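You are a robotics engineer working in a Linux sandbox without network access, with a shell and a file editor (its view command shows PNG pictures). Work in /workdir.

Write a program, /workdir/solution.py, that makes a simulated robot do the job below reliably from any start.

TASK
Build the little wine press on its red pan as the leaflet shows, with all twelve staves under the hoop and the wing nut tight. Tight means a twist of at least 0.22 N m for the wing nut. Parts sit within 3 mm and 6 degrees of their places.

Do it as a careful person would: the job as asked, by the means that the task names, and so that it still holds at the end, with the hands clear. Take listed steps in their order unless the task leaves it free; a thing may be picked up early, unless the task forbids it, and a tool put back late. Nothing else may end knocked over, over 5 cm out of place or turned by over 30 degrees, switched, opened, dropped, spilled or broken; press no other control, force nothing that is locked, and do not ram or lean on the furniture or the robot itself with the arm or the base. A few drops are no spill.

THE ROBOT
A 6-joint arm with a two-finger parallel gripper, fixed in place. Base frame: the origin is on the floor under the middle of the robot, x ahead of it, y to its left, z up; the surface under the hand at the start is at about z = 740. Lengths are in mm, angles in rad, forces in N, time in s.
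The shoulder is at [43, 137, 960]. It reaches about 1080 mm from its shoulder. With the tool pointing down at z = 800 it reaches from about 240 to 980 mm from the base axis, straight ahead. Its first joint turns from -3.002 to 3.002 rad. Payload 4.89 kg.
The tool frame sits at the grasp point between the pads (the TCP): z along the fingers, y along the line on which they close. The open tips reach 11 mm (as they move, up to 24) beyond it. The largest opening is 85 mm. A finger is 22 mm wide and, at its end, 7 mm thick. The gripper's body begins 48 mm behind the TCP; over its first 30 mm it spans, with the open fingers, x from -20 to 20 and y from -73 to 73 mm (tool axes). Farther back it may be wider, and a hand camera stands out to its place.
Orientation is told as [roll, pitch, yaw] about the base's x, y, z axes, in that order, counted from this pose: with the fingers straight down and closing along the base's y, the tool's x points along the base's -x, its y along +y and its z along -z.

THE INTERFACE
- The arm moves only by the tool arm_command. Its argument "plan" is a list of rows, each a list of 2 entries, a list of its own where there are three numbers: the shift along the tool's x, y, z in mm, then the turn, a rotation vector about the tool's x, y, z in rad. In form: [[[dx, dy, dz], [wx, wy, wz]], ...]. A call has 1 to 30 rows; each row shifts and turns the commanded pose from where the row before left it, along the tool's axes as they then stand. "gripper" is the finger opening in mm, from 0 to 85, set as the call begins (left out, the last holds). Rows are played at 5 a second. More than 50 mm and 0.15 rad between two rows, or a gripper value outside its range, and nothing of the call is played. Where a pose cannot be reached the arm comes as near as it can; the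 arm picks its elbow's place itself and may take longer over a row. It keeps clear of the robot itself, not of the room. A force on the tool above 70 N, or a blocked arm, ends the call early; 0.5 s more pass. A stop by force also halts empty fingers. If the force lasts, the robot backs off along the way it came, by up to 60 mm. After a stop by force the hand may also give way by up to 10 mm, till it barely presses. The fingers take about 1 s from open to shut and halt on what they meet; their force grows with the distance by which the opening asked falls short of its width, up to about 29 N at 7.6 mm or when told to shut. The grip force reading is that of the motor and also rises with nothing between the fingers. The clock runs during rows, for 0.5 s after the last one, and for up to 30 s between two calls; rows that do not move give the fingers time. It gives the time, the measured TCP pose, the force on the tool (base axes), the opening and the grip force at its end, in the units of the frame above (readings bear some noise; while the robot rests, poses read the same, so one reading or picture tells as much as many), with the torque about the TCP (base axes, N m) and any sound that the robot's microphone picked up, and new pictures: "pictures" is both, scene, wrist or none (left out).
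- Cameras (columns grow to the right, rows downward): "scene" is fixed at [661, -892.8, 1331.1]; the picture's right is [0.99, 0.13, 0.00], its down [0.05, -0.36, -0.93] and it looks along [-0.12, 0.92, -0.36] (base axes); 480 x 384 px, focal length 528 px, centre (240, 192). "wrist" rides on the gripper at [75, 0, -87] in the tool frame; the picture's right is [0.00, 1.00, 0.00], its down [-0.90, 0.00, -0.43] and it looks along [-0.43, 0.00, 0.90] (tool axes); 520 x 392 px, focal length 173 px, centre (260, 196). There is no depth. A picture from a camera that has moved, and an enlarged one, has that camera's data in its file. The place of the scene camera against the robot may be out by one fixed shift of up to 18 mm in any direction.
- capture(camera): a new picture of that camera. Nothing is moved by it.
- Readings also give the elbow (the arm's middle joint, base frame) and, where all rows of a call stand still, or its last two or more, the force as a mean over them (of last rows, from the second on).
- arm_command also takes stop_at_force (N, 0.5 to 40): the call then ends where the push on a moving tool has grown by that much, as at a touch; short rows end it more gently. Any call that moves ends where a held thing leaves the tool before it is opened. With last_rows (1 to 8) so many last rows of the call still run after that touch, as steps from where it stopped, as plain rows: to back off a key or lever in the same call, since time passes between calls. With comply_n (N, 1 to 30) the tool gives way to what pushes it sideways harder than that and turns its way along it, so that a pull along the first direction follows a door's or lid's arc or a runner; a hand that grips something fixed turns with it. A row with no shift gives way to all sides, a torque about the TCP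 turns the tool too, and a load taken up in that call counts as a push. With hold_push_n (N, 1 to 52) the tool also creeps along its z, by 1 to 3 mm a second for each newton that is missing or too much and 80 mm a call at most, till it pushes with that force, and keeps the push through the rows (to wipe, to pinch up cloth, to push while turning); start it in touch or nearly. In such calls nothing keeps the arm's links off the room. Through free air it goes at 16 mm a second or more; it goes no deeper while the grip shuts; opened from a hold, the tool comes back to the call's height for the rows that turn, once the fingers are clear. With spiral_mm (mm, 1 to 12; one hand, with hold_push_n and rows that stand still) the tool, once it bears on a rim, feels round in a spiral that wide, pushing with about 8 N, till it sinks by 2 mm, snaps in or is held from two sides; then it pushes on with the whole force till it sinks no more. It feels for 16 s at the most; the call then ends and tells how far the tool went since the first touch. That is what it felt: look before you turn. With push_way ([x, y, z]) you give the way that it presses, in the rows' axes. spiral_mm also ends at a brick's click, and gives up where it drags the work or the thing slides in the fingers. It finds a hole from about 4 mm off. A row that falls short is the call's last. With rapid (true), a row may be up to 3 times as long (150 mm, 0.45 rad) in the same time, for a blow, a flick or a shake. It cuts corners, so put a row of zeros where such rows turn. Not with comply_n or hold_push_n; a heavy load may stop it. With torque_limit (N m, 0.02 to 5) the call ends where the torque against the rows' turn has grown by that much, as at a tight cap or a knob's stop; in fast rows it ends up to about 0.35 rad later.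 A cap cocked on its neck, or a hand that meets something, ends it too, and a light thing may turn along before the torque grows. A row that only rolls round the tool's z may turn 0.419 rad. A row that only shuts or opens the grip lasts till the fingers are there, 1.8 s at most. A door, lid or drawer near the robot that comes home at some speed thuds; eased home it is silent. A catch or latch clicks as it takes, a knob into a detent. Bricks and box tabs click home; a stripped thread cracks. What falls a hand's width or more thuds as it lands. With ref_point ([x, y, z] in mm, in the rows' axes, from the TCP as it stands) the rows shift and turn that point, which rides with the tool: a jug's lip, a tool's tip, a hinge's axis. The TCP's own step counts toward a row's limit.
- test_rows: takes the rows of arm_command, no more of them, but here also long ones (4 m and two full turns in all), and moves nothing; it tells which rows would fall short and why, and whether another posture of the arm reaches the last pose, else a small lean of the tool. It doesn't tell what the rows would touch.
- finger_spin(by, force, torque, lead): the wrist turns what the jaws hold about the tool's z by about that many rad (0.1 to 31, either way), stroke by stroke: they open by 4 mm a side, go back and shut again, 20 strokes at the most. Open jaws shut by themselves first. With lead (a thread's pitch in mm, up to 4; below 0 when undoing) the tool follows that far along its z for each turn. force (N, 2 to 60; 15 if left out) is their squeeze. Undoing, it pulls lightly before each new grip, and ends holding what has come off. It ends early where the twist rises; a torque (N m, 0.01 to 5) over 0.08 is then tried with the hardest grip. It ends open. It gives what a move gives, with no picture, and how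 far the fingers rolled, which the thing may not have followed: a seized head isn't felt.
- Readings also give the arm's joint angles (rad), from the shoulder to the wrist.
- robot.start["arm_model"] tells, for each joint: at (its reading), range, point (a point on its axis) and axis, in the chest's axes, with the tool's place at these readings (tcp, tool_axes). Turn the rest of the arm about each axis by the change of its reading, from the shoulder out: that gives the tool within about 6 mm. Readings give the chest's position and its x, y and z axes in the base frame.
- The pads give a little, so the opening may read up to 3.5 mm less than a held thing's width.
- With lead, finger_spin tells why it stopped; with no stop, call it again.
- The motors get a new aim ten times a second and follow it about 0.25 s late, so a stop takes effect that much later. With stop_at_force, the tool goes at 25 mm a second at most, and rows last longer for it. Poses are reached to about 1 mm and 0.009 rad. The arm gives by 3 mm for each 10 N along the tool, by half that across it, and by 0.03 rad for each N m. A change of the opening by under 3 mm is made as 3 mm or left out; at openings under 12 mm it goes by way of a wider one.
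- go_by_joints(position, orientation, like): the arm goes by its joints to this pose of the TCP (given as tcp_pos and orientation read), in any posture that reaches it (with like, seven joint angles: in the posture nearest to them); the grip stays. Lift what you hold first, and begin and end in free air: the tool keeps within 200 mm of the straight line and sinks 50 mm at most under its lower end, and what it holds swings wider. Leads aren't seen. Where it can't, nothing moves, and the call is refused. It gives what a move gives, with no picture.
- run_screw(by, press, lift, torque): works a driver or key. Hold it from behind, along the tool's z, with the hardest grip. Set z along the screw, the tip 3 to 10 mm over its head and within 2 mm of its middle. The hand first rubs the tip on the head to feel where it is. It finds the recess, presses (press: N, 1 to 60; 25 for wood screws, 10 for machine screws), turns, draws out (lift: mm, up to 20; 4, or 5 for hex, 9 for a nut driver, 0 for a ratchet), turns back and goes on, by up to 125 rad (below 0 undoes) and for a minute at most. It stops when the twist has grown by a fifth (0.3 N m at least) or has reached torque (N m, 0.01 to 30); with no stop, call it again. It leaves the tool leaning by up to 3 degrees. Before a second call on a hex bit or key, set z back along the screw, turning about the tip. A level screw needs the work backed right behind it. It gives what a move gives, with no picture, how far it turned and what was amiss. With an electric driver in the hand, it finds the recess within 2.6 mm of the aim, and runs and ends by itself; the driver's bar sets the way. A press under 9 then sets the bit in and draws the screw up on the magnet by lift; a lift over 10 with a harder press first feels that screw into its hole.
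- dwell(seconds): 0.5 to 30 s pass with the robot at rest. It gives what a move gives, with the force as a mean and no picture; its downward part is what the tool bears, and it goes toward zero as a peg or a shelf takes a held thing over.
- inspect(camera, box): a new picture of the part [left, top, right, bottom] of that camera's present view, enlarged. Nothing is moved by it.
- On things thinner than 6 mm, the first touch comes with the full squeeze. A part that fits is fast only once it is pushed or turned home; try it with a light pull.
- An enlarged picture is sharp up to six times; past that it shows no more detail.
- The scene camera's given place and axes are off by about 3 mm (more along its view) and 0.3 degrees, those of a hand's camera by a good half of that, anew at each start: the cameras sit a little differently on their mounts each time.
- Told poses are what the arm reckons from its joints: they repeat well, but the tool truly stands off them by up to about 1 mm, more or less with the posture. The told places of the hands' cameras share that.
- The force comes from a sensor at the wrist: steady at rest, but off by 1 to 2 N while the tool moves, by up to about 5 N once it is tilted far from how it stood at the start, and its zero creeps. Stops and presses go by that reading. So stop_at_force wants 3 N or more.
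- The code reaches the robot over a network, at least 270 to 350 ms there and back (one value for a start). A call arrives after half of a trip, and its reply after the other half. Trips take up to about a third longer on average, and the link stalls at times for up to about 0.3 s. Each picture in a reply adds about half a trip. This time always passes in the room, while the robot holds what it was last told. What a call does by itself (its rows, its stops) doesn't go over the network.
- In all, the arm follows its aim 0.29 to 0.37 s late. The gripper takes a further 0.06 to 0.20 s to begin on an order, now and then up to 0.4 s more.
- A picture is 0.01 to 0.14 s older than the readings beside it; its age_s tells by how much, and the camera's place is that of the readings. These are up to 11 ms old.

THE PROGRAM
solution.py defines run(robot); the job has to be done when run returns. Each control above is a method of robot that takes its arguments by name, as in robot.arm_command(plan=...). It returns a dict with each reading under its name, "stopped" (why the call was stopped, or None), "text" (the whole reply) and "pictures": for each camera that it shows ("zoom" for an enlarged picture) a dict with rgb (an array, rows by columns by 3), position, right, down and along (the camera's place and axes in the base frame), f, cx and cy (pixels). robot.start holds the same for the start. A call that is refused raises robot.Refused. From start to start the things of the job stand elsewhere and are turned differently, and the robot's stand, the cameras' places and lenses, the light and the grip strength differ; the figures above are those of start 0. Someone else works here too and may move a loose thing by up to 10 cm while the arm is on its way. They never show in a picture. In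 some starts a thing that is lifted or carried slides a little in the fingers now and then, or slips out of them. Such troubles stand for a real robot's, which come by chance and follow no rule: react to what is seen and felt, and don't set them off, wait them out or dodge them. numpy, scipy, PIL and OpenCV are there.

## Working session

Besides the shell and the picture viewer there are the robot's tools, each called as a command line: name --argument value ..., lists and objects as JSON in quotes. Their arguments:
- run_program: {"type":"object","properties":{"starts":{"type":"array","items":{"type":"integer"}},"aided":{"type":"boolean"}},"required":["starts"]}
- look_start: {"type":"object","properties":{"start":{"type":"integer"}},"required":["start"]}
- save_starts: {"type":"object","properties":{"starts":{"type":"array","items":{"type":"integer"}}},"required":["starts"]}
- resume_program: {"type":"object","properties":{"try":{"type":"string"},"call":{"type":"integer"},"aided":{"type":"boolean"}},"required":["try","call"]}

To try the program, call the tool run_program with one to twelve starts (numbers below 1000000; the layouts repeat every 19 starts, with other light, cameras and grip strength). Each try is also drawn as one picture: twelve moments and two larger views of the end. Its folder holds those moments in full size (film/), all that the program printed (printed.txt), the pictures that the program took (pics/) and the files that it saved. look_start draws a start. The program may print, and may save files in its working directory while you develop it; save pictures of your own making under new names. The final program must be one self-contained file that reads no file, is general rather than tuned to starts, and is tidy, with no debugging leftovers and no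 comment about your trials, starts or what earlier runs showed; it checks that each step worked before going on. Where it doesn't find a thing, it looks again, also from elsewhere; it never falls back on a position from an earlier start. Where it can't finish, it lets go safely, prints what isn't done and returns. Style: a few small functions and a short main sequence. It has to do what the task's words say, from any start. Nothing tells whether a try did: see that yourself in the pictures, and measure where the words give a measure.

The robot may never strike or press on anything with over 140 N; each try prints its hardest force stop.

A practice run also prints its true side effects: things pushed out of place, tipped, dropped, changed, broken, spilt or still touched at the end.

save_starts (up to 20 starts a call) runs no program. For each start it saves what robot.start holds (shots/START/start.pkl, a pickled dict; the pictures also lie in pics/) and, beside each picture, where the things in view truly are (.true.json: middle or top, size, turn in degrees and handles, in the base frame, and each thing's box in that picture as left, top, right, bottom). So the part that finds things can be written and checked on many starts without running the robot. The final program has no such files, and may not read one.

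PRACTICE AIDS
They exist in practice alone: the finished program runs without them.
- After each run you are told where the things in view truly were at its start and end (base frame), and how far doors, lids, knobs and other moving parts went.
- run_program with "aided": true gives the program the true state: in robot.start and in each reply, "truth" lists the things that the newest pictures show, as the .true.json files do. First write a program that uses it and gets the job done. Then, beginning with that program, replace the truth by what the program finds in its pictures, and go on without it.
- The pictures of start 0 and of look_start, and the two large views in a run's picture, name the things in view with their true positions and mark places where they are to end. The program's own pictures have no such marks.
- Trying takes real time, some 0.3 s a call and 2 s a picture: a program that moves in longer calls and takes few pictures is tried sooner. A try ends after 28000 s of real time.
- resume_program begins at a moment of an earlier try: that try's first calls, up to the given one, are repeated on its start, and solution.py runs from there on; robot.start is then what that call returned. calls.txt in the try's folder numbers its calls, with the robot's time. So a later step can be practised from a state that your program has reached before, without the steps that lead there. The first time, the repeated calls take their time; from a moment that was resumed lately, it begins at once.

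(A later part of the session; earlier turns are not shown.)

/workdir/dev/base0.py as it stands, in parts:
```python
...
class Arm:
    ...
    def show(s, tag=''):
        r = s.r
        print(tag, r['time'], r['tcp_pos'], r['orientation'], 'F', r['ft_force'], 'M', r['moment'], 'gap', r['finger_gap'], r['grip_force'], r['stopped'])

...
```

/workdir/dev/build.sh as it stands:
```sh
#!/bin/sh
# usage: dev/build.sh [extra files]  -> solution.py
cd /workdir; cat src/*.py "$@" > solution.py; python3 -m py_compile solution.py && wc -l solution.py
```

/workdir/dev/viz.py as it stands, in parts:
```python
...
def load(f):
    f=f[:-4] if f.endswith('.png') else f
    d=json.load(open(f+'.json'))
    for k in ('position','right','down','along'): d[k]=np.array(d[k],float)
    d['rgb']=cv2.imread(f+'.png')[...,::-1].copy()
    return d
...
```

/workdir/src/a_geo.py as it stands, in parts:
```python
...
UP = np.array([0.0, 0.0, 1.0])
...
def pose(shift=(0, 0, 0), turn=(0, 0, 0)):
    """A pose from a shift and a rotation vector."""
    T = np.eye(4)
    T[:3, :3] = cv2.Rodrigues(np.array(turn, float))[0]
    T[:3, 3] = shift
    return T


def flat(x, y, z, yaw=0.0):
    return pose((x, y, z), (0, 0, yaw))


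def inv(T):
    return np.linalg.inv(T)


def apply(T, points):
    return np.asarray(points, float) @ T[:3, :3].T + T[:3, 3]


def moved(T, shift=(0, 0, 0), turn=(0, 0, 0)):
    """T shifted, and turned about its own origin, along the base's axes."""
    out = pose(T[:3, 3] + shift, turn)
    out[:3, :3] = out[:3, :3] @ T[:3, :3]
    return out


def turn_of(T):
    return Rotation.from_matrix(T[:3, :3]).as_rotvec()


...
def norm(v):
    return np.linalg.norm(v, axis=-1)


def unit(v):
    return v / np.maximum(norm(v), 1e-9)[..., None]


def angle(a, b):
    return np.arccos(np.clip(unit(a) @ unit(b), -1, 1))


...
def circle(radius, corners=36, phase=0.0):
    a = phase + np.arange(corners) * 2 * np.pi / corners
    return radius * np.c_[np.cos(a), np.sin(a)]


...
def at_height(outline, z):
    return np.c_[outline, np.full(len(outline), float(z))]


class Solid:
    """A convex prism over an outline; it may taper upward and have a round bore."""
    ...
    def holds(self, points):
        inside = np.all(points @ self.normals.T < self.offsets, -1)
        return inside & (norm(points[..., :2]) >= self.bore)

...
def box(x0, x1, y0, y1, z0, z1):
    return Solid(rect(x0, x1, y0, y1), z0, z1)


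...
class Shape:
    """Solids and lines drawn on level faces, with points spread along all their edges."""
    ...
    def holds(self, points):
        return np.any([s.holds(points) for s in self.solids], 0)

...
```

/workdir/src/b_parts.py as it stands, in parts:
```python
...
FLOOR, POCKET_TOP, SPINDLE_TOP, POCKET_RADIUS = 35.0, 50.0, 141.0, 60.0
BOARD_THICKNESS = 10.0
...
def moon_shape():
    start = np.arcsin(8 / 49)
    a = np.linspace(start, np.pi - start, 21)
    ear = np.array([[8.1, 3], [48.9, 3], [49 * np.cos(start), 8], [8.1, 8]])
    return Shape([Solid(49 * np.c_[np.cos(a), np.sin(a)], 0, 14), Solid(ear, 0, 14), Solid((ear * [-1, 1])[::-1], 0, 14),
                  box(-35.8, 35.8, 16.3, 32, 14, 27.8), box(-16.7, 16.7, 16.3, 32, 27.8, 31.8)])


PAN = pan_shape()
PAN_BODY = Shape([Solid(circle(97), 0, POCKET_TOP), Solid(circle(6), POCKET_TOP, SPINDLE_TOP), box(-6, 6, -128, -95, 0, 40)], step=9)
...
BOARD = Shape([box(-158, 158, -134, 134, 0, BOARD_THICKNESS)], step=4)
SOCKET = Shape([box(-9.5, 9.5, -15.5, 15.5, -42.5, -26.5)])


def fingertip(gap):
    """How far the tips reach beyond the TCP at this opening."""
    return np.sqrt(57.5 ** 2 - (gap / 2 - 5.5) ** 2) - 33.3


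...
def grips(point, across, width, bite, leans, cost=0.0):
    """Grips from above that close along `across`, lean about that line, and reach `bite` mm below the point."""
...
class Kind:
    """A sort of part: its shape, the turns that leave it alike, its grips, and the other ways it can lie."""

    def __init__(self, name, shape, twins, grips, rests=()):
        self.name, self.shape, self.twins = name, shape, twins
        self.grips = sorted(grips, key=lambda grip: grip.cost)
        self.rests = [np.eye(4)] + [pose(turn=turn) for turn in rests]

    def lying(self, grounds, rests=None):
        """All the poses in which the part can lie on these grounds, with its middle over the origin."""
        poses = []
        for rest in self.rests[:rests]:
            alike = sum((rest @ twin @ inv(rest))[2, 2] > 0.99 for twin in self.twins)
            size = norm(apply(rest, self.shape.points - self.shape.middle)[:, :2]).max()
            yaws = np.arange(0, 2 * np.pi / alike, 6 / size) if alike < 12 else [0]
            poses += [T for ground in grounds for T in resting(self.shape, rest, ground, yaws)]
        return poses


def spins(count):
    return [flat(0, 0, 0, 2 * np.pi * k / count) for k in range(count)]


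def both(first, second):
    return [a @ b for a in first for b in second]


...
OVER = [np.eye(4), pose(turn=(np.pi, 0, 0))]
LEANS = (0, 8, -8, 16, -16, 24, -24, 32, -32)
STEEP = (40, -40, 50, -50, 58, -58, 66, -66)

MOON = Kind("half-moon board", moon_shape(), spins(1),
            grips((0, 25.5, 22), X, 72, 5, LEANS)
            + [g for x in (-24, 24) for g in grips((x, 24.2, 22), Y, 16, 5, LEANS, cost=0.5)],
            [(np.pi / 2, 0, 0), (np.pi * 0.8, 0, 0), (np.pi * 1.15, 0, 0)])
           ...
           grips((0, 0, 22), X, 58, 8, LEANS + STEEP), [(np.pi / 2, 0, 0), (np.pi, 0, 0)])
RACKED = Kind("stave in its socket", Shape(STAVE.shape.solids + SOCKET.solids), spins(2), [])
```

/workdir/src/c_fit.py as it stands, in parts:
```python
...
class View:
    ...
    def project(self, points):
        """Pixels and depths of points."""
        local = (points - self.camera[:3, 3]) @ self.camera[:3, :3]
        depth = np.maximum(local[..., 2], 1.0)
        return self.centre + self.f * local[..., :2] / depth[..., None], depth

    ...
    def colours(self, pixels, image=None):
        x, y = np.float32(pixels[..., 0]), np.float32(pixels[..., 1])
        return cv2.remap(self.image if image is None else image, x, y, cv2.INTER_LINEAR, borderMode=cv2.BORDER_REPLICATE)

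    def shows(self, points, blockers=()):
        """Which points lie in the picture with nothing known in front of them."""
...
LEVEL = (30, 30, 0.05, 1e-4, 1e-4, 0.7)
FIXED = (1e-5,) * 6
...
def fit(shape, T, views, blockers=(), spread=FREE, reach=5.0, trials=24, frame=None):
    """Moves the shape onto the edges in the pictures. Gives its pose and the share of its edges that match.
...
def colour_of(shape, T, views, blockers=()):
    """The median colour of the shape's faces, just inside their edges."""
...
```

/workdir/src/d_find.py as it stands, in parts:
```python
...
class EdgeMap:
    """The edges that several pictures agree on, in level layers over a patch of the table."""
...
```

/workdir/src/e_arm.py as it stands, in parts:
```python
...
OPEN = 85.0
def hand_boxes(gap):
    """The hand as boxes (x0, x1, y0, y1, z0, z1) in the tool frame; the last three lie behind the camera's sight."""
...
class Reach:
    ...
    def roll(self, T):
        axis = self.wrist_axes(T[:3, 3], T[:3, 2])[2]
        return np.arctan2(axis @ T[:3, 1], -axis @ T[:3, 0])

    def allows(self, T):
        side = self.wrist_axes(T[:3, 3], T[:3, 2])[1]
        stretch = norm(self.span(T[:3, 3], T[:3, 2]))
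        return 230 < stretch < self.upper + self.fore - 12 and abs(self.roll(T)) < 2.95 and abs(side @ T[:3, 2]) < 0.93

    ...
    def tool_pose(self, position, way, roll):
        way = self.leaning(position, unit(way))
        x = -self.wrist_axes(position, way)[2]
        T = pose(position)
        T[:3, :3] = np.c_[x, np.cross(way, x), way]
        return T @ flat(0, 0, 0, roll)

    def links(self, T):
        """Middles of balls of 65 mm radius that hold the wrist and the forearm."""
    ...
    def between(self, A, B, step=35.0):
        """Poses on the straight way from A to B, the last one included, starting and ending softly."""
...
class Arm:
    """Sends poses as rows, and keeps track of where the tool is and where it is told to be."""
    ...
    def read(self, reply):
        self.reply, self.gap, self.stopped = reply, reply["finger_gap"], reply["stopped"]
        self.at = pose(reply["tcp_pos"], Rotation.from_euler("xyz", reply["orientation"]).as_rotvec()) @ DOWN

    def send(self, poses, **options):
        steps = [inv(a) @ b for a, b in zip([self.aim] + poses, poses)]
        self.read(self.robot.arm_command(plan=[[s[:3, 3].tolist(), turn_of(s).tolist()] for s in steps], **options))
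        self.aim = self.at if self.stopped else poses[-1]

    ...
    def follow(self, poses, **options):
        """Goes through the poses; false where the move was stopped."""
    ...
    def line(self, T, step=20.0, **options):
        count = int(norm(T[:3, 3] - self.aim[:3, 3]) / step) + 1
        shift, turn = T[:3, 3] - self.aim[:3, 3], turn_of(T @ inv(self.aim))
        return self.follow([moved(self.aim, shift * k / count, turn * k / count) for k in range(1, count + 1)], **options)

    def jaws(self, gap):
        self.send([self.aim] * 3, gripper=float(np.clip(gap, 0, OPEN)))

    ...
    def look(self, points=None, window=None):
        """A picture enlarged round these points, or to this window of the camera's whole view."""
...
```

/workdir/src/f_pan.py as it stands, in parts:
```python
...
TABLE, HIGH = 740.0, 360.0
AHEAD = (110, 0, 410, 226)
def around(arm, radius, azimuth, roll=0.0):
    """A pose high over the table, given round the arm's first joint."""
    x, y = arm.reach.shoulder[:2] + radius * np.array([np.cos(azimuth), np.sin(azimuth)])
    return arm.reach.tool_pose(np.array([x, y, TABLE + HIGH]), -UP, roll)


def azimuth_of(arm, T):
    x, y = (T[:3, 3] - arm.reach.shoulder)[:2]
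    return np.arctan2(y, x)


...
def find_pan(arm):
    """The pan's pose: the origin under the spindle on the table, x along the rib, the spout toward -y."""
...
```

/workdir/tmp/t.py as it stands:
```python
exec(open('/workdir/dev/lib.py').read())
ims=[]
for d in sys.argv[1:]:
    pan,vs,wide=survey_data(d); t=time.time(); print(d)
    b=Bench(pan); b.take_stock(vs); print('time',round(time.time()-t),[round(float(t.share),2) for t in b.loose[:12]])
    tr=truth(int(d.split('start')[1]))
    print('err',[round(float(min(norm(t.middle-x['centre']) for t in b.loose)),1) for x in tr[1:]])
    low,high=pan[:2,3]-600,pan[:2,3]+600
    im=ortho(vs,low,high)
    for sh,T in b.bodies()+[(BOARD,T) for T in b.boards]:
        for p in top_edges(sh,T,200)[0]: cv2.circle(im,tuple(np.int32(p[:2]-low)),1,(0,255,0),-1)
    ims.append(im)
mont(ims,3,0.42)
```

View /workdir/tmp/a.png

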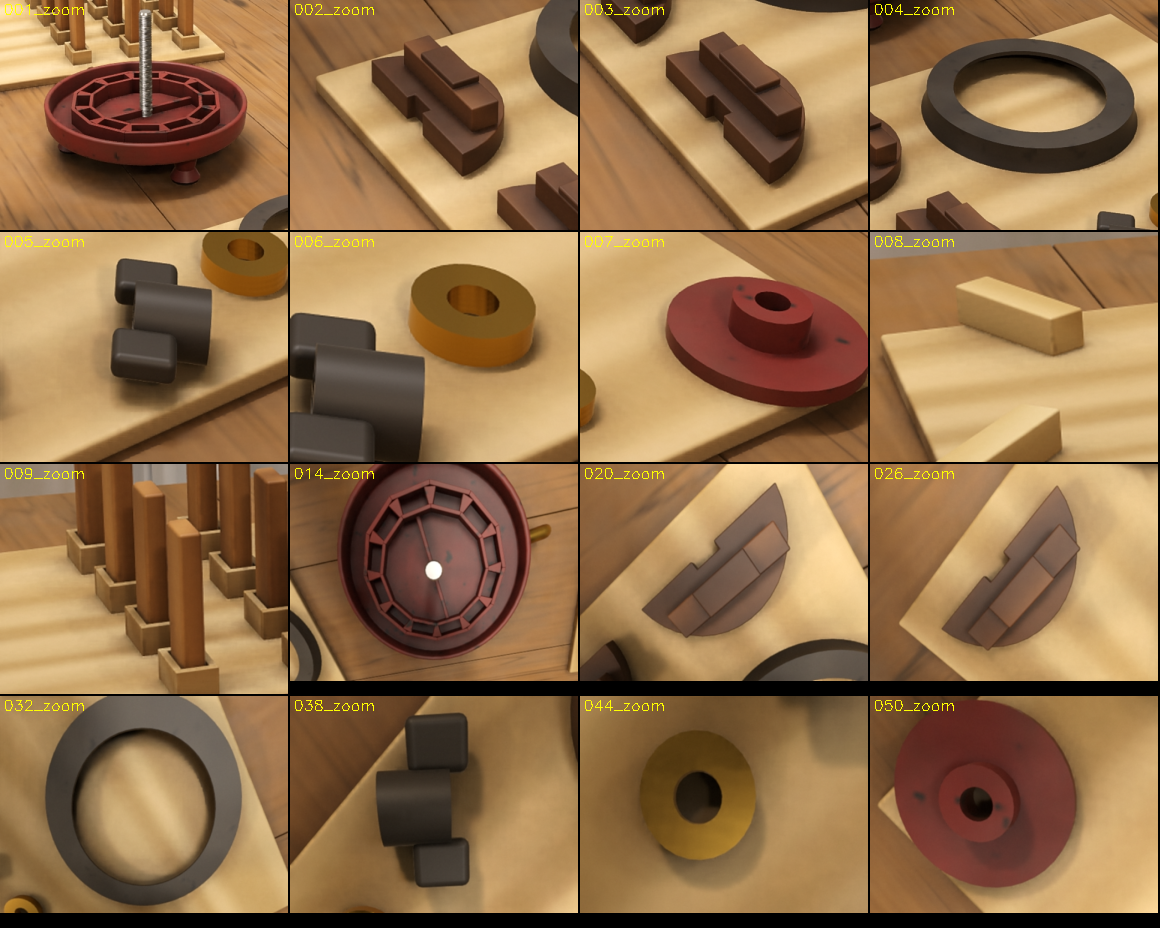

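```bash
cd /workdir; python3 - <<'E'
s=open('src/b_parts.py').read()
s=s.replace('''SOCKET = Shape([box(-9.5, 9.5, -15.5, 15.5, -42.5, -26.5)])
''','''SOCKET = Shape([box(-11.5, 11.5, -17.5, 17.5, -42.5, -26.5)])
RACK_PLACES = [(x, y) for x in (-6, 59, 124) for y in (-97.5, -32.5, 32.5, 97.5)]
RACK = Shape([box(x - 6, x + 6, y - 12, y + 12, 26, 95) for x, y in RACK_PLACES], step=6)
''')
s=s.replace('''RACKED = Kind("stave in its socket", Shape(STAVE.shape.solids + SOCKET.solids), spins(2), [])
''','')
s=s.replace('''    """A sort of part: its shape, the turns that leave it alike, its grips, and the other ways it can lie."""

    def __init__(self, name, shape, twins, grips, rests=()):
        self.name, self.shape, self.twins = name, shape, twins
        self.grips = sorted(grips, key=lambda grip: grip.cost)
        self.rests = [np.eye(4)] + [pose(turn=turn) for turn in rests]
''','''    """A sort of part.

    `tint` tests its colour, given as red, green and blue over the table's; `twins` are the turns that leave it
    alike; `rests` are the ways it can lie other than upright, as a tip about x after a turn about z, in degrees.
    """

    def __init__(self, name, shape, tint, twins, grips, rests):
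        self.name, self.shape, self.tint, self.twins = name, shape, tint, twins
        self.grips = sorted(grips, key=lambda grip: grip.cost)
        self.rests = [pose(turn=(tip, 0, 0)) @ flat(0, 0, 0, turn) for tip, turn in np.radians([(0, 0), *rests])]
''')
i=s.index('MOON = Kind')
s=s[:i]+'''MOON = Kind("half-moon board", moon_shape(), lambda r, g, b: g < 1.15, spins(1),
            grips((0, 25.5, 22), X, 72, 5, LEANS)
            + [g for x in (-24, 24) for g in grips((x, 24.2, 22), Y, 16, 5, LEANS, cost=0.5)],
            [(90, 0), (145, 0), (210, 0)])
BLOCK = Kind("pale block", Shape([box(-9, 9, -33, 33, -9, 9)]), lambda r, g, b: g > 1.08,
             both(OVER, [pose(turn=(0, k * np.pi / 2, 0)) for k in range(4)]),
             grips((0, 0, 0), Y, 66, 5, LEANS)
             + [g for y in (0, 12, 24) for g in grips((0, y, 0), X, 18, 3, LEANS, cost=0.5)],
             [(90, 0)])
PLATE = Kind("red plate", Shape([Solid(circle(37.8, 48), 0, 7, bore=6.7), Solid(circle(15), 7, 21, bore=6.7)]),
             lambda r, g, b: r > 1.1 * g, spins(24), grips((0, 0, 14), Y, 30, 5, LEANS), [(150, 0)])
STAVE = Kind("oak stave", Shape([box(-6, 6, -12, 12, -42.5, 42.5)]), lambda r, g, b: True, both(OVER, spins(2)),
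             grips((0, 0, 34), X, 12, 12, LEANS + STEEP) + grips((0, 0, 34), Y, 24, 7, LEANS + STEEP, cost=0.3),
             [(90, 90), (90, 0)])
HOOP = Kind("hoop", Shape([Solid(circle(74.9, 72), 0, 16.5, 71.4 / 74.9, bore=53)]), lambda r, g, b: r < 0.95 * min(b, 1),
            spins(24), grips((0, 63.5, 10), Y, 21, 7, LEANS), [(180, 0)])
WASHER = Kind("brass washer", Shape([Solid(circle(16), -4.5, 4.5, bore=6.7)], step=1.5), lambda r, g, b: True,
              both(OVER, spins(24)), grips((0, 0, 0), Y, 32, 2.5, LEANS), [(90, 0)])
NUT = Kind("wing nut", Shape([Solid(circle(13), 0, 26, bore=6.5), box(12, 28.8, -4.2, 4.2, 11.8, 31.7),
                              box(-28.8, -12, -4.2, 4.2, 11.8, 31.7)], step=1.5), lambda r, g, b: r < 0.95 * min(b, 1),
           spins(2), grips((0, 0, 22), X, 58, 8, LEANS + STEEP), [(90, 16), (90, -16), (180, 0)])
'''
open('src/b_parts.py','w').write(s)
E
cat > src/g_bench.py <<'E'


# ---------------------------------------------------------------- what stands on the table

class Thing:
    """A part, where it is, and the share of its edges that were seen there."""

    def __init__(self, kind, T, share=1.0):
        self.kind, self.T, self.share = kind, T, share

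    @property
    def middle(self):
        return apply(self.T, self.kind.shape.middle)

    @property
    def points(self):
        return apply(self.T, self.kind.shape.points)


class Bench:
    """The pan, the boards and sockets that the parts come on, the loose parts, and those that are in place."""

    def __init__(self, pan, views):
        self.pan, self.table = pan, pan[2, 3]
        self.boards, self.sockets, self.loose, self.built = [], [], [], []
        ring = apply(pan, at_height(circle(135, 60), 0))
        self.wood = np.median([c for v in views for c in v.colours(v.project(ring)[0][None])[0][v.shows(ring)]], 0)

    def bodies(self, without=None):
        """Shape and pose of everything that stands on the table or its boards."""
        things = [(thing.kind.shape, thing.T) for thing in self.loose + self.built if thing is not without]
        return things + [(PAN_BODY, self.pan)] + [(SOCKET, T) for T in self.sockets]

    def is_plausible(self, thing, views, without=None):
        """Whether the part has its colour there, and takes up no room that another thing has."""
        shape = thing.kind.shape
        core = apply(thing.T, shape.points - 2 * unit(shape.first + shape.second))
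        for other, T in self.bodies(without):
            apart = norm(thing.middle - apply(T, other.middle))
            if other is shape and apart < 15 or apart < 200 and other.holds(apply(inv(T), core)).mean() > 0.1:
                return False
        return thing.kind.tint(*(colour_of(shape, thing.T, views, self.bodies(without)) + 1) / self.wood)

    def search(self, edges, kind, rests, count, without=None):
        """The likeliest places of a part in the pictures, the best first."""
        poses = kind.lying((self.table, self.table + BOARD_THICKNESS), rests)
        peaks = (Thing(kind, T) for _, T in edges.search(kind.shape, poses, 12 * count))
        peaks = itertools.islice((thing for thing in peaks if self.is_plausible(thing, edges.views, without)), count)
        found = [Thing(kind, *fit(kind.shape, thing.T, edges.views, self.bodies(without), SETTLED, 9)) for thing in peaks]
        return sorted(found, key=lambda thing: -thing.share)

    def find_boards(self, views):
        edges = EdgeMap(views, self.pan[:2, 3] - 650, self.pan[:2, 3] + 650, 4)
        poses = [flat(0, 0, self.table, yaw) for yaw in np.arange(0, np.pi, 0.03)]
        found = [fit(BOARD, T, views, (), LEVEL, 8) for _, T in edges.search(BOARD, poses, 12)]
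        for T, share in sorted(found, key=lambda item: -item[1]):
            if len(self.boards) < 2 and all(norm(T[:3, 3] - other[:3, 3]) > 260 for other in self.boards):
                self.boards.append(T); print("board", T[:3,3].round(), round(share,2))
        racks = [fit(RACK, T, views, (), LEVEL, 8) for T in both(self.boards, spins(2))]
        rack, share = max(racks, key=lambda item: item[1]); print("racks", [round(float(r[1]),2) for r in racks], [(inv(T)@rack)[:3,3].round(1) for T in self.boards])
        self.sockets = [rack @ pose((x, y, 52.5)) for x, y in RACK_PLACES]
        self.loose += [Thing(STAVE, T, share) for T in self.sockets]

    def find_parts(self, views):
        edges = EdgeMap(views, self.pan[:2, 3] - 650, self.pan[:2, 3] + 650, 2)
        for kind, count, rests in ((HOOP, 1, 1), (MOON, 2, 1), (PLATE, 1, 1), (NUT, 1, 3), (WASHER, 1, 1), (BLOCK, 2, 1)):
            found = self.search(edges, kind, rests, 6 * count)
            self.loose += itertools.islice((thing for thing in found if self.is_plausible(thing, views)), count)
            print(kind.name, [(round(float(t.share),2), (colour_of(kind.shape,t.T,views)/self.wood).round(2).tolist(), t in self.loose) for t in found if t in self.loose or self.is_plausible(t, views)][:count+1])


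SETTLED = (5, 5, 5, 0.25, 0.25, 0.3)


class Relief:
    """How high things stand over the table, in cells of 1 mm, as they are and grown sideways by some margins."""

    def __init__(self, bench, without=None):
        self.low, self.maps = bench.pan[:2, 3] - 800, {0: np.full((1600, 1600), bench.table, np.float32)}
        bodies = bench.bodies(without) + [(BOARD, T) for T in bench.boards]
        solids = [(apply(T, np.vstack([s.low, s.high])), s, T) for shape, T in bodies for s in shape.solids]
        for corners, solid, T in sorted(solids, key=lambda item: item[0][:, 2].max()):
            outlines = [cv2.convexHull(self.cells(corners))]
            if solid.bore > 20:
                outlines.append(self.cells(apply(T, at_height(circle(solid.bore), 0))))
            cv2.fillPoly(self.maps[0], outlines, float(corners[:, 2].max()))

    def cells(self, points):
        return np.int32(np.clip(np.round(points[:, :2] - self.low), 0, 1599))

    def room(self, points, margin):
        """How far the points could sink before one comes within the margin of something."""
        if margin not in self.maps:
            self.maps[margin] = cv2.dilate(self.maps[0], np.ones((2 * margin + 1,) * 2, np.uint8))
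        x, y = self.cells(points).T
        return np.min(points[:, 2] - self.maps[margin][y, x])
E
python3 - <<'E'
s=open('/workdir/tmp/t.py').read()
s=s.replace("b=Bench(pan); b.take_stock(vs)","b=Bench(pan,vs); b.find_boards(vs); b.find_parts(vs)").replace(",[round(float(t.share),2) for t in b.loose[:12]]","")
open('/workdir/dev/t_survey.py','w').write(s)
E
python3 dev/t_survey.py runs/012_start{19,22,26}
```

```text
runs/012_start19
board [245. 640. 740.] 0.58
board [668. 209. 740.] 0.5
racks [0.46, 0.13, 0.07, 0.08] [array([ 2. , -0.3, -0. ]), array([4.930e+01, 6.016e+02, 1.000e-01])]
hoop [(0.8, [0.59, 0.67, 0.79], True), (0.27, [0.5, 0.62, 0.85], False)]
half-moon board [(0.61, [0.73, 0.71, 0.8], True), (0.61, [0.68, 0.67, 0.75], True), (0.29, [0.4, 0.49, 0.68], False)]
red plate [(0.68, [0.84, 0.6, 0.71], True), (0.22, [0.7, 0.6, 0.74], False)]
wing nut [(0.57, [0.54, 0.6, 0.73], True), (0.34, [0.63, 0.77, 0.99], False)]
brass washer [(0.72, [0.89, 0.84, 0.5], True), (0.29, [1.02, 1.18, 1.46], False)]
pale block [(0.64, [1.19, 1.46, 1.82], True), (0.64, [1.16, 1.36, 1.54], True), (0.42, [1.2, 1.44, 1.72], False)]
time 28
err [1.3, 1.3, 1.3, 0.7, 1.1, 1.1, 1.2, 1.2, 0.9, 1.0, 1.0, 1.1, 1.6, 1.1, 1.0]
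runs/012_start22
board [316. 706. 739.] 0.62
board [731. 290. 739.] 0.55
racks [0.46, 0.11, 0.07, 0.08] [array([ 1.9,  0.2, -0.1]), array([ 1.140e+01,  5.877e+02, -1.000e-01])]
hoop [(0.85, [0.58, 0.65, 0.75], True), (0.27, [0.52, 0.62, 0.88], False)]
half-moon board [(0.67, [0.74, 0.74, 0.86], True), (0.63, [0.69, 0.67, 0.74], True), (0.3, [0.41, 0.52, 0.75], False)]
red plate [(0.73, [0.81, 0.53, 0.63], True), (0.38, [0.67, 0.54, 0.72], False)]
wing nut [(0.61, [0.54, 0.6, 0.7], True)]
brass washer [(0.71, [0.81, 0.76, 0.46], True), (0.4, [0.59, 0.49, 0.22], False)]
pale block [(0.74, [1.11, 1.16, 1.12], True), (0.69, [1.17, 1.37, 1.63], True), (0.44, [1.19, 1.44, 2.01], False)]
time 30
err [1.5, 1.6, 1.6, 1.6, 1.4, 1.5, 1.5, 1.5, 1.3, 1.3, 1.4, 1.4, 1.0, 1.7, 1.0]
runs/012_start26
board [302. 700. 739.] 0.62
board [739. 283. 739.] 0.58
racks [0.47, 0.11, 0.07, 0.06] [array([ 1.9, -0.1, -0. ]), array([-13.5, 603.7,  -0. ])]
hoop [(0.83, [0.57, 0.63, 0.71], True), (0.26, [0.56, 0.67, 0.9], False)]
half-moon board [(0.63, [0.7, 0.65, 0.7], True), (0.59, [0.63, 0.6, 0.65], True), (0.32, [0.88, 0.82, 0.73], False)]
red plate [(0.43, [0.72, 0.48, 0.51], True), (0.25, [0.67, 0.58, 0.24], False)]
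wing nut [(0.59, [0.43, 0.45, 0.49], True)]
brass washer [(0.76, [0.81, 0.76, 0.41], True), (0.35, [0.58, 0.47, 0.23], False)]
pale block [(0.67, [1.15, 1.38, 1.56], True), (0.65, [1.16, 1.42, 1.73], True), (0.48, [1.16, 1.35, 1.48], False)]
time 28
err [1.0, 1.2, 1.6, 1.0, 1.5, 0.9, 1.2, 1.5, 1.1, 1.6, 0.8, 1.2, 0.7, 2.0, 1.0]
```

```bash
cd /workdir; sed -i 's/for x in (-6, 59, 124)/for x in (-4, 61, 126)/; s/g > 1.08/g > 1.03/' src/b_parts.py
cat > src/h_plan.py <<'E'


# ---------------------------------------------------------------- choosing grips

SLACK = 5.0
BALL = 70 * unit(np.array([p for p in itertools.product((-2, -1, 0, 1, 2), repeat=3) if p[2] <= 0 and 2 in np.abs(p)], float))


@functools.lru_cache(None)
def hand_points(*gaps):
    """Points over the hand's surface at these openings; all but the fingertips keep some room round them."""
    points = []
    for gap in gaps:
        for x0, x1, y0, y1, z0, z1 in hand_boxes(gap):
            room, step = (0, 4) if z1 > fingertip(gap) - 10 else (3, 9)
            axes = [np.linspace(a - room, b + room, int((b - a) / step) + 2) for a, b in ((x0, x1), (y0, y1), (z0, z1))]
            grid = np.stack(np.meshgrid(*axes), -1).reshape(-1, 3)
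            points.append(grid[np.any((grid == grid.min(0)) | (grid == grid.max(0)), 1)])
    return np.vstack(points)


def link_points(reach, T):
    return (reach.links(T)[:, None] + BALL).reshape(-1, 3)


def way_in(T):
    """The direction nearest to straight down in which open jaws can go over a part."""
    return unit(T[2, 1] * T[:3, 1] - UP)


def pose_cost(reach, relief, T, gaps, bound):
    """How awkward and how cramped a pose of the hand is; infinite where it cannot be taken."""
    cost = 0.5 * angle(T[:3, 2], -UP)
    if cost > min(bound, 0.62) or not (reach.allows(T) and reach.allows(moved(T, 45 * UP))):
        return np.inf
    cost += 0.02 * reach.roll(T) ** 2
    points = apply(T, hand_points(*gaps))
    if cost > bound or relief.room(points, 1) < 0.7 or relief.room(link_points(reach, T), 12) < 10:
        return np.inf
    if relief.room(points - 25 * way_in(T), 1) < 0.7:
        return np.inf
    return cost + sum(price for margin, price in ((3, 0.5), (6, 0.2), (12, 0.05)) if relief.room(points, margin) < 0.7)


class Plan:
    """A grip with the tool's pose on the part, the part's pose as the grip sees it, and the same where it goes."""

    def __init__(self, cost, grip, start, goal):
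        self.cost, self.grip, self.start, self.goal = cost, grip, start, goal
        self.tool = start @ grip.tool


def choose(reach, relief, thing, goals):
    """The best plan for bringing a part to one of the goals, or None."""
    def cheapest(poses, grip, gaps, bound):
        best = (np.inf, None)
        for T in poses:
            best = min(best, (pose_cost(reach, relief, T @ grip.tool, gaps, min(bound, best[0])), T), key=lambda item: item[0])
        return best

    best, starts, ends = None, both([thing.T], thing.kind.twins), both(goals, thing.kind.twins)
    for grip in thing.kind.grips:
        bound = (best.cost if best else 9.0) - grip.cost
        first, start = cheapest(starts, grip, (grip.width, min(OPEN, grip.width + 2 * SLACK)), bound)
        second, goal = cheapest(ends, grip, (grip.width, grip.width + SLACK), bound - first)
        if first + second < bound:
            best = Plan(grip.cost + first + second, grip, start, goal)
    return best
E
cat > src/i_work.py <<'E'


# ---------------------------------------------------------------- handling parts

class Mishap(Exception):
    """A part is not where it was thought to be, so the step begins anew."""


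def say(arm, *items):
    print("%4.0f" % arm.reply["time"], *(np.round(i, 2) if isinstance(i, (float, np.ndarray)) else i for i in items))


def offset(A, B):
    """How far B is from A, in mm and degrees along A's axes."""
    D = inv(A) @ B
    return np.r_[D[:3, 3], np.degrees(turn_of(D))].round(1).tolist()


IN_HAND = (2, 0.3, 3, 0.03, 0.1, 0.02)
NEARLY = (1.5, 1.5, 0.5, 1e-4, 1e-4, 0.01)


class Worker:
    """Finds, takes and sets down parts."""

    def __init__(self, arm, bench):
        self.arm, self.bench, self.load, self.held = arm, bench, None, None

    def travel(self, goal, **options):
        """Goes up, over everything on the way, and down to the goal."""
        arm, relief = self.arm, Relief(self.bench, self.load)
        body = hand_points(round(arm.gap))
        if self.load:
            body = np.vstack([body, apply(self.held, self.load.kind.shape.points)])
        path = [arm.aim] + arm.reach.between(arm.aim, goal)
        needs = []
        for T in path:
            points = np.vstack([apply(T, body), link_points(arm.reach, T)])
            needs.append(T[2, 3] - min(0, relief.room(points, 25) - 20, points[:, 2].min() - self.bench.table - 65))
        needs = ndimage.maximum_filter1d(needs, 3)
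        heights = np.minimum(np.maximum.accumulate(needs), np.maximum.accumulate(needs[::-1])[::-1])
        path = [arm.reach.tool_pose(np.r_[T[:2, 3], z], T[:3, 2], arm.reach.roll(T)) for T, z in zip(path, heights)]
        if not arm.follow(path + [goal], **options):
            raise Mishap(arm.stopped)

    def examine(self, thing, roll):
        """Looks at a part from two sides and brings its pose up to date. Gives the pictures."""
        arm, views = self.arm, []
        top = np.r_[thing.middle[:2], self.bench.table + 190]
        for side in ((-95, -30, 0), (10, 30, 0)):
            T = arm.reach.tool_pose(top, -UP, roll)
            sight = top + T[:3, :3] @ side - T[:3, 2] * (top[2] - thing.middle[2]) + thing.middle - top
            self.travel(arm.reach.tool_pose(sight, T[:3, 2], roll), gripper=OPEN)
            views.append(arm.look(thing.middle + (thing.kind.shape.radius + 15) * np.vstack([np.eye(3), -np.eye(3)])))
        T, thing.share = fit(thing.kind.shape, thing.T, views, self.bench.bodies(thing), SETTLED, 6, 60)
        say(arm, "seen", thing.kind.name, thing.share, offset(thing.T, T))
        thing.T = T
        return views

    def pick(self, thing, goals):
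        """Takes the part so that it can be set down at one of the goals. Gives that goal."""
        arm, bench, shape = self.arm, self.bench, thing.kind.shape
        plan = choose(arm.reach, Relief(bench, thing), thing, goals)
        views = self.examine(thing, arm.reach.roll(plan.tool) if plan else 0.0)
        plan = choose(arm.reach, Relief(bench, thing), thing, goals)
        say(arm, "plan", plan.cost, "width", plan.grip.width, "tilt", np.degrees(angle(plan.tool[:3, 2], -UP)), "roll", arm.reach.roll(plan.tool), arm.reach.roll(plan.goal @ plan.grip.tool))
        self.travel(moved(plan.tool, -45 * way_in(plan.tool)), gripper=min(OPEN, plan.grip.width + 2 * SLACK))
        views.append(arm.look(thing.points))
        T, share = fit(shape, plan.start, views, bench.bodies(thing), SETTLED, 2.5)
        say(arm, "last", share, fit(shape, T, views[-1:], bench.bodies(thing), FIXED, 1.5, 1)[1], offset(plan.start, T))
        thing.T, tool = T, T @ plan.grip.tool
        arm.line(moved(tool, -30 * way_in(tool)))
        if not arm.line(tool, 8, stop_at_force=8):
            say(arm, "touched", offset(tool, arm.at))
        arm.jaws(0)
        self.load, self.held = thing, inv(plan.grip.tool) @ np.eye(4)
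        self.held = pose((inv(arm.at) @ tool)[:3, 3] * [1, 0, 1]) @ self.held
        say(arm, "grip", arm.gap, arm.reply["grip_force"], arm.reply["ft_force"], offset(tool, arm.at))
        arm.line(moved(tool, 30 * UP), 10)
        self.check_load()
        return plan.goal

    def check_load(self, around=()):
        """Brings the pose of the part in the fingers up to date. Gives the picture."""
        arm, shape = self.arm, self.load.kind.shape
        view = arm.look(np.vstack([apply(arm.at @ self.held, shape.points), *around]))
        T, share = fit(shape, arm.at @ self.held, [view], self.bench.bodies(self.load), IN_HAND, 4, frame=arm.at)
        say(arm, "held", share, "gap", arm.gap, offset(np.eye(4), inv(arm.at) @ T @ inv(self.held)), arm.reply["ft_force"])
        self.held = inv(arm.at) @ T
        return view

    def line_up(self, place, height):
        """Holds the part at this height over its place on the pan, by what a picture shows of both."""
        arm, bench = self.arm, self.bench
        view = self.check_load([apply(bench.pan, at_height(circle(72), POCKET_TOP))])
        blockers = [(t.kind.shape, t.T) for t in bench.built] + [(self.load.kind.shape, arm.at @ self.held)]
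        pan, share = fit(PAN, bench.pan, [view], blockers, NEARLY, 2.5)
        say(arm, "pan", share, offset(bench.pan, pan))
        tool = pan @ place @ inv(self.held)
        arm.line(moved(tool, height * UP))
        return tool

    def put(self, goal, heights):
        arm, bench = self.arm, self.bench
        place = inv(bench.pan) @ goal
        tool = goal @ inv(self.held)
        self.travel(moved(tool, heights[0] * UP))
        for height in heights:
            if not arm.line(moved(tool, height * UP), 10, stop_at_force=6):
                say(arm, "bumped", offset(tool, arm.at))
            tool = self.line_up(place, height)
        say(arm, "above", (arm.at - tool)[:3, 3])
        arm.line(moved(tool, -4 * UP), 4, stop_at_force=6)
        say(arm, "down", (arm.at - tool)[:3, 3], arm.reply["ft_force"], bool(arm.stopped))
        if (arm.at - tool)[2, 3] > 3:
            arm.send([arm.aim] * 10, hold_push_n=10, spiral_mm=3, push_way=(-arm.aim[2, :3]).tolist())
            arm.aim = arm.at
            say(arm, "spiral", (arm.at - tool)[:3, 3], arm.reply["ft_force"], arm.stopped)
        self.let_go()

    def let_go(self):
        arm, thing = self.arm, self.load
        thing.T, self.load = arm.at @ self.held, None
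        arm.jaws(arm.gap + SLACK + 1.5)
        arm.line(moved(arm.aim, -45 * way_in(arm.aim)), 10)
        view = arm.look(thing.points)
        T, share = fit(thing.kind.shape, thing.T, [view], self.bench.bodies(thing), (2, 2, 0.5, 0.02, 0.02, 0.1), 3)
        say(arm, "lies", share, offset(self.bench.pan, T))
        thing.T = T


def survey(arm, pan):
    """Pictures of the table on both sides of the pan."""
    radius, azimuth, views = norm((pan[:3, 3] - arm.reach.shoulder)[:2]), azimuth_of(arm, pan), []
    arm.line(moved(arm.aim, (TABLE + HIGH - arm.aim[2, 3]) * UP), 40)
    for k in range(-4, 5):
        arm.follow(arm.reach.between(arm.aim, around(arm, radius + (60, 220)[k % 2], azimuth + 0.2 * k)))
        views.append(arm.look(window=AHEAD))
    return views
E
cat > dev/x_a.py <<'E'

def run(robot):
    import pickle
    arm = Arm(robot)
    pan = find_pan(arm)
    pickle.dump((pan, arm.mount), open('pan.pkl','wb'))
    views = survey(arm, pan)
    bench = Bench(pan, views); bench.find_boards(views); bench.find_parts(views)
    w = Worker(arm, bench)
    steps = [(MOON, flat(0,0,FLOOR,y), (112, 21)) for y in (0, np.pi)]
    steps += [(BLOCK, flat(x,0,FLOOR+36.8), (12,)) for x in (-26.5, 26.5)]
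    steps += [(PLATE, flat(0,0,FLOOR+45.8), (66,))]
    steps += [(STAVE, flat(0,0,0,k*np.pi/6) @ pose((60,0,FLOOR+42.5)), (92, 20)) for k in range(3)]
    for kind, place, heights in steps:
        thing = next(t for t in bench.loose if t.kind is kind)
        goal = w.pick(thing, [pan @ place])
        w.put(goal, heights)
        bench.loose.remove(thing); bench.built.append(thing)
E
dev/build.sh dev/x_a.py
```

```text
1027 solution.py
```

run_program --starts '[38]'

```text
start 38: the program ran to its end; ended at 457 s after 222 calls; force stops 0; side effects: none; picture: runs/013_start38/film.png
truly, at the start (base frame, mm): press pan middle [513.0, 454.0, 810.0], turned 129.0 degrees; oak stave middle [276.0, 797.0, 792.0], turned -49.0 degrees; oak stave middle [319.0, 748.0, 792.0], turned -49.0 degrees; oak stave middle [362.0, 699.0, 792.0], turned -49.0 degrees; oak stave middle [404.0, 650.0, 792.0], turned -49.0 degrees; oak stave middle [227.0, 754.0, 792.0], turned -49.0 degrees; oak stave middle [270.0, 705.0, 792.0], turned -49.0 degrees; oak stave middle [313.0, 656.0, 792.0], turned -49.0 degrees; oak stave middle [356.0, 607.0, 792.0], turned -49.0 degrees; oak stave middle [178.0, 711.0, 792.0], turned -49.0 degrees; oak stave middle [221.0, 662.0, 792.0], turned -49.0 degrees; oak stave middle [264.0, 613.0, 792.0], turned -49.0 degrees; oak stave middle [307.0, 564.0, 792.0], turned -49.0 degrees; half-moon board middle [545.0, 165.0, 766.0], turned -41.0 degrees; pale block middle [202.0, 599.0, 759.0], turned -171.0 degrees; half-moon board middle [679.0, 32.0, 766.0], turned 125.0 degrees
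truly, at the end (base frame, mm): press pan middle [513.0, 454.0, 810.0], turned 129.0 degrees; oak stave middle [276.0, 797.0, 792.0], turned -49.0 degrees; oak stave middle [319.0, 748.0, 792.0], turned -49.0 degrees; oak stave middle [362.0, 699.0, 792.0], turned -49.0 degrees; oak stave middle [405.0, 650.0, 792.0], turned -49.0 degrees; oak stave middle [227.0, 754.0, 792.0], turned -49.0 degrees; oak stave middle [270.0, 705.0, 792.0], turned -49.0 degrees; oak stave middle [313.0, 656.0, 792.0], turned -49.0 degrees; oak stave middle [178.0, 711.0, 792.0], turned -49.0 degrees; oak stave middle [442.0, 435.0, 817.0], turned -80.0 degrees; oak stave middle [445.0, 466.0, 817.0], turned -111.0 degrees; oak stave middle [463.0, 491.0, 817.0], turned -140.0 degrees; half-moon board middle [520.0, 461.0, 791.0], turned -51.0 degrees; pale block middle [519.0, 423.0, 812.0], turned -52.0 degrees; half-moon board middle [480.0, 429.0, 791.0], turned 129.0 degrees; pale block middle [483.0, 467.0, 812.0], turned -51.0 degrees
st 0.66 0.81 [-0.2, -0.1, -1.6, 0.8, 0.1, 0.7]
 315 grip 12.0 29.3 [-0.2, 0.5, 1.1] [-0.9, -0.7, 0.3, -0.3, -0.2, -0.0]
 316 held 0.82 gap 12.0 [-0.3, 0.2, 0.0, -0.1, -0.6, 0.4] [-0.5, 0.1, 0.0]
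late [-1.1  0.5  0.9] [-0.001  0.007 -0.004]
off [-1.2  0.4  0.9] [-0.001  0.007 -0.004]
 323 held 0.82 gap 12.0 [-0.0, 0.1, 0.4, -0.3, 1.3, 0.0] [0.0, 0.2, 0.9]
 323 pan 0.85 [-0.0, 0.2, 0.3, 0.0, 0.0, -0.0]
 329 held 0.84 gap 12.0 [-0.4, 0.0, -0.1, 0.1, 1.9, -0.1] [0.5, -0.4, 1.2]
 329 pan 0.84 [0.0, -0.1, 0.6, -0.0, 0.0, 0.0]
 331 above [-3.700e-01  1.000e-02  1.985e+01]
 333 down [-0.57 -0.29  8.15] [-0.4, -0.6, 0.9] True
 351 spiral [ 3.03  0.41 -6.75] [-8.2, 3.0, 8.8] None
late [-1.2 -2.1  2.7] [ 0.011 -0.009  0.008]
off [-1.3 -2.1  2.6] [ 0.011 -0.009  0.008]
 357 lies 0.87 [60.0, -2.4, 71.4, 1.0, -0.6, 1.4]
late [ 0.1 -0.2  1.3] [-0.002  0.007  0.003]
off [-0.  -0.3  1.3] [-0.002  0.007  0.003]
 367 seen oak stave 0.6 [0.3, 1.1, -4.1, -0.8, 0.0, -1.6]
 367 plan 0.29 width 12 tilt 0.77 roll -1.21 -0.55
 371 last 0.67 0.8 [0.1, 0.0, 0.5, -1.0, 0.2, -0.5]
 377 grip 12.0 29.8 [-0.3, 0.3, 0.5] [0.0, 0.1, -0.3, -0.2, -0.2, -0.1]
 379 held 0.81 gap 12.0 [-0.4, 0.1, 0.6, -0.0, 0.4, 0.3] [0.4, 0.3, -1.4]
late [-0.5 -0.8  1.7] [-0.003 -0.005 -0.003]
off [-0.5 -0.4  1.7] [-0.005 -0.005 -0.005]
 385 held 0.72 gap 12.0 [-0.1, 0.3, 0.3, 0.0, -0.0, 0.4] [0.3, 0.3, 0.3]
 385 pan 0.86 [0.2, -0.2, 0.3, -0.0, 0.0, -0.0]
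 391 held 0.84 gap 12.0 [0.6, 0.0, -0.5, -0.2, 1.9, -0.0] [0.7, 0.1, 1.0]
 391 pan 0.82 [0.2, 0.1, 0.5, -0.0, 0.0, 0.0]
 392 above [ 0.24 -0.12 20.89]
 394 down [0.34 0.28 8.99] [0.0, -0.4, 0.9] True
 413 spiral [ 0.54  1.58 -6.21] [-2.0, -3.9, 9.6] None
late [-0.3  0.2  2.2] [ 0.002 -0.006  0.   ]
off [-0.3  0.2  2.4] [ 0.002 -0.006  0.   ]
 418 lies 0.86 [53.5, 28.7, 71.9, 1.4, 0.7, 30.1]
 426 seen oak stave 0.62 [0.3, 0.8, -4.6, -0.6, 0.0, -2.0]
 426 plan 0.3 width 12 tilt 0.56 roll -1.11 -1.12
 430 last 0.67 0.77 [0.1, 0.1, 0.7, -0.6, 0.2, -0.1]
 436 grip 12.0 29.9 [0.4, -0.5, 0.7] [-0.7, -0.7, -0.3, 0.0, -0.2, 0.0]
 438 held 0.81 gap 12.0 [-0.7, 0.1, 0.2, -0.2, 0.1, 0.3] [0.3, -0.3, 0.8]
 443 held 0.8 gap 12.0 [0.3, -0.1, 2.9, 0.5, -0.6, 0.2] [0.4, -0.2, 0.7]
 443 pan 0.85 [0.2, -0.3, 0.5, -0.0, 0.0, 0.0]
 448 held 0.8 gap 12.0 [0.2, 0.0, 0.1, -0.2, 0.3, 0.1] [-0.1, 0.6, 0.9]
 448 pan 0.82 [0.0, 0.2, 0.7, -0.0, 0.0, -0.0]
 450 above [-0.42  0.26 19.56]
 452 down [-0.12  1.06 -4.04] [0.7, 1.4, 1.3] False
 456 lies 0.86 [31.2, 52.2, 74.1, -0.3, -0.1, 60.5]
```

```bash
cd /workdir; head -n -38 runs/013_start38/printed.txt | cut -c1-150
```

```text
pan? [501. 444. 737.] 0.86
pan [500.76 444.98 738.33] 0.79 [0.09 0.39 0.45]
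late [1.1 1.  0.3] [ 0.003 -0.     0.005]
off [1.1 0.8 0.3] [ 0.002 -0.     0.005]
late [ 0.8 -1.2  0. ] [ 0.002 -0.003 -0.003]
off [ 0.6 -1.2  0.1] [ 0.002 -0.002 -0.003]
late [ 0.3 -0.2 -1.3] [-0.002 -0.003 -0.001]
off [ 0.  -0.5 -1.4] [-0.002 -0.001  0.001]
board [247. 641. 738.] 0.61
board [669. 209. 738.] 0.51
racks [0.44, 0.14, 0.07, 0.09] [array([-2.1,  1.2, -0. ]), array([ 48.2, 603.2,  -0. ])]
hoop [(0.68, [0.61, 0.73, 0.9], True), (0.24, [0.69, 0.72, 0.78], False)]
half-moon board [(0.58, [0.67, 0.64, 0.69], True), (0.58, [0.69, 0.71, 0.82], True), (0.27, [0.89, 0.86, 0.67], False)]
red plate [(0.63, [0.81, 0.57, 0.65], True), (0.25, [0.67, 0.57, 0.49], False)]
wing nut [(0.61, [0.69, 0.83, 1.06], True), (0.38, [0.87, 0.95, 1.13], False)]
brass washer [(0.73, [1.19, 1.24, 0.79], True), (0.37, [0.64, 0.8, 1.01], False)]
pale block [(0.65, [1.28, 1.47, 1.57], True), (0.59, [1.35, 1.59, 1.81], True), (0.41, [1.38, 1.57, 1.69], False)]
late [-1.   0.4  1.8] [ 0.     0.002 -0.004]
off [-1.1  0.5  1.7] [ 0.     0.002 -0.003]
 110 seen half-moon board 0.81 [0.2, 0.7, -2.3, 2.0, 0.3, 0.1]
 110 plan 0.53 width 72 tilt 6.88 roll -0.81 -0.12
 113 last 0.81 0.81 [0.1, -0.1, 0.2, -0.3, -0.0, 0.0]
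 119 grip 72.0 29.6 [0.1, 0.3, 1.1] [-0.1, 0.5, -0.6, -0.0, -0.0, 0.0]
 121 held 0.77 gap 72.0 [-0.2, 0.4, -0.1, -1.0, -0.6, -0.5] [0.1, -0.6, -0.3]
 127 held 0.85 gap 72.0 [-1.0, 0.1, -0.0, 0.3, 1.4, 0.2] [0.8, -0.2, 0.3]
 127 pan 0.88 [0.1, -0.2, 0.5, 0.0, -0.0, 0.0]
 133 held 0.85 gap 72.0 [0.2, 0.1, 0.1, 0.1, 0.4, 0.1] [-0.3, 0.1, 0.5]
 133 pan 0.88 [0.3, 0.1, 0.7, -0.0, 0.0, 0.0]
 135 above [ 0.36  0.88 21.36]
 138 down [ 0.16  0.78 -0.14] [0.1, -0.3, 1.9] True
 141 lies 0.83 [0.6, 0.9, 35.3, 0.1, -0.0, -0.3]
late [ 1.5 -0.2  0.6] [-0.002 -0.001  0.004]
off [ 1.5 -0.1  0.5] [ 0.    -0.001  0.004]
 150 seen half-moon board 0.79 [-0.7, 0.5, 2.5, -0.6, -2.5, 0.8]
 150 plan 0.54 width 72 tilt 8.24 roll -0.74 -0.1
 153 last 0.79 0.79 [-0.0, 0.1, -0.3, 0.2, 0.1, 0.0]
 158 grip 72.0 28.8 [-0.3, 0.4, 1.2] [0.1, 0.1, -0.7, 0.1, 0.2, 0.2]
 160 held 0.84 gap 72.0 [-0.5, 0.3, 0.5, -0.6, -0.1, -0.5] [-0.2, 0.4, -1.3]
 166 held 0.78 gap 72.0 [-0.0, 0.2, 0.4, -0.2, -0.1, -0.1] [-0.2, 0.9, 0.3]
 166 pan 0.9 [0.3, -0.2, 0.2, 0.0, 0.0, 0.1]
 172 held 0.76 gap 72.0 [0.5, -0.1, -0.2, 0.6, -0.4, 0.3] [0.6, 0.4, -0.2]
 172 pan 0.84 [0.1, 0.2, 0.5, 0.0, 0.0, 0.0]
 174 above [-0.61  0.32 21.02]
 177 down [ 0.29  0.12 -0.98] [0.2, 0.0, 0.8] True
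 181 lies 0.82 [0.2, 1.3, 34.3, -0.1, -0.2, -179.8]
 188 seen pale block 0.65 [-1.4, 0.2, -1.5, -0.4, 5.3, 0.2]
 188 plan 0.92 width 66 tilt 12.53 roll 1.03 -1.85
late [ 0.4  0.7 -1.2] [0.003 0.004 0.   ]
off [ 0.3  0.6 -1.5] [0.003 0.004 0.   ]
 193 last 0.64 0.75 [-0.8, -0.2, 0.4, -0.2, 4.9, 0.2]
 199 grip 66.1 29.4 [-0.1, 0.5, 3.9] [-0.0, -0.3, 0.0, -0.2, 0.1, 0.3]
 201 held 0.77 gap 66.1 [-2.2, 0.2, 1.4, -0.6, 1.8, -0.9] [-0.1, 0.1, 0.2]
 211 held 0.8 gap 66.1 [-0.2, -0.0, 0.2, 0.5, -1.5, 0.0] [-1.0, -0.5, 0.3]
 211 pan 0.82 [0.2, 0.6, 0.5, -0.0, 0.0, 0.0]
 213 above [-0.35  0.18 11.69]
 215 down [-0.15 -0.02 -1.61] [0.9, 0.4, 0.5] True
 219 lies 0.73 [-27.2, 0.6, 70.5, -1.0, 0.5, 179.0]
 229 seen pale block 0.72 [-0.9, -0.3, -4.3, -0.5, 4.0, 0.5]
 229 plan 0.55 width 66 tilt 4.49 roll 0.23 1.56
 232 last 0.72 0.72 [-0.5, -0.0, 0.8, 0.8, 4.2, -0.2]
late [ 1.1  0.2 -1.1] [-0.002  0.006 -0.005]
off [ 1.   0.2 -1.3] [-0.002  0.006 -0.005]
 239 grip 66.1 29.2 [1.1, 0.1, 3.5] [0.9, 0.3, -1.5, -0.1, 0.3, -0.3]
 240 held 0.81 gap 66.1 [-2.2, 0.2, 1.5, -0.9, 2.4, -0.8] [-0.3, 0.5, 0.0]
 247 held 0.81 gap 66.1 [0.5, -0.1, -0.3, 0.9, -0.3, 0.6] [-0.4, 0.4, 0.9]
 247 pan 0.9 [-0.3, 0.1, 0.6, 0.0, 0.0, 0.0]
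late [-1.2 -0.9  0.6] [0.002 0.001 0.008]
off [-1.  -0.7  0.5] [0.002 0.001 0.008]
 250 above [ 0.12 -1.31 11.73]
 252 down [ 0.02  0.39 -2.27] [0.0, -0.5, 2.2] True
 256 lies 0.74 [27.1, -0.6, 70.0, 0.1, 0.1, -0.1]
late [-0.5  1.6 -1.5] [ 0.    -0.001 -0.006]
off [-0.3  1.7 -1.3] [ 0.    -0.001 -0.006]
 266 seen red plate 0.78 [0.3, -0.5, -0.2, -0.1, -1.0, 0.3]
 266 plan 0.25 width 30 tilt 0.1 roll 0.08 -0.11
 270 last 0.79 0.79 [-0.0, 0.1, -0.1, 0.0, -0.1, 1.0]
 275 grip 28.8 29.6 [-0.8, -0.1, 1.6] [-1.0, 0.6, -0.0, -0.1, 0.0, 0.2]
 277 held 0.85 gap 28.8 [0.2, 0.3, -0.2, -0.5, 0.1, 0.1] [0.6, -0.2, -3.6]
late [-1.6  0.7 -0.2] [ 0.001 -0.004  0.002]
off [-1.5  0.4 -0.3] [ 0.001 -0.004  0.002]
 284 held 0.79 gap 28.8 [-0.6, 0.1, -0.1, 0.3, 0.1, 0.0] [0.5, 0.1, -2.5]
 284 pan 0.87 [-0.0, 0.0, 0.3, 0.0, -0.0, 0.0]
 286 above [-3.00e-02 -7.00e-02  6.57e+01]
 291 down [0.57 0.43 0.5 ] [-0.2, 0.1, -1.4] True
 295 lies 0.84 [0.3, -0.2, 81.6, 0.1, 0.1, -90.1]
late [0.3 2.8 0.2] [ 0.005  0.004 -0.006]
off [0.5 2.8 0.2] [ 0.005  0.004 -0.004]
 305 seen oak stave 0.59 [0.0, 0.8, -3.1, -0.0, 0.1, -2.0]
 305 plan 0.09 width 12 tilt 0.12 roll -1.31 -0.02
 309 last 0.66 0.81 [-0.2, -0.1, -1.6, 0.8, 0.1, 0.7]
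 315 grip 12.0 29.3 [-0.2, 0.5, 1.1] [-0.9, -0.7, 0.3, -0.3, -0.2, -0.0]
 316 held 0.82 gap 12.0 [-0.3, 0.2, 0.0, -0.1, -0.6, 0.4] [-0.5, 0.1, 0.0]
late [-1.1  0.5  0.9] [-0.001  0.007 -0.004]
off [-1.2  0.4  0.9] [-0.001  0.007 -0.004]
 323 held 0.82 gap 12.0 [-0.0, 0.1, 0.4, -0.3, 1.3, 0.0] [0.0, 0.2, 0.9]
 323 pan 0.85 [-0.0, 0.2, 0.3, 0.0, 0.0, -0.0]
 329 held 0.84 gap 12.0 [-0.4, 0.0, -0.1, 0.1, 1.9, -0.1] [0.5, -0.4, 1.2]
```

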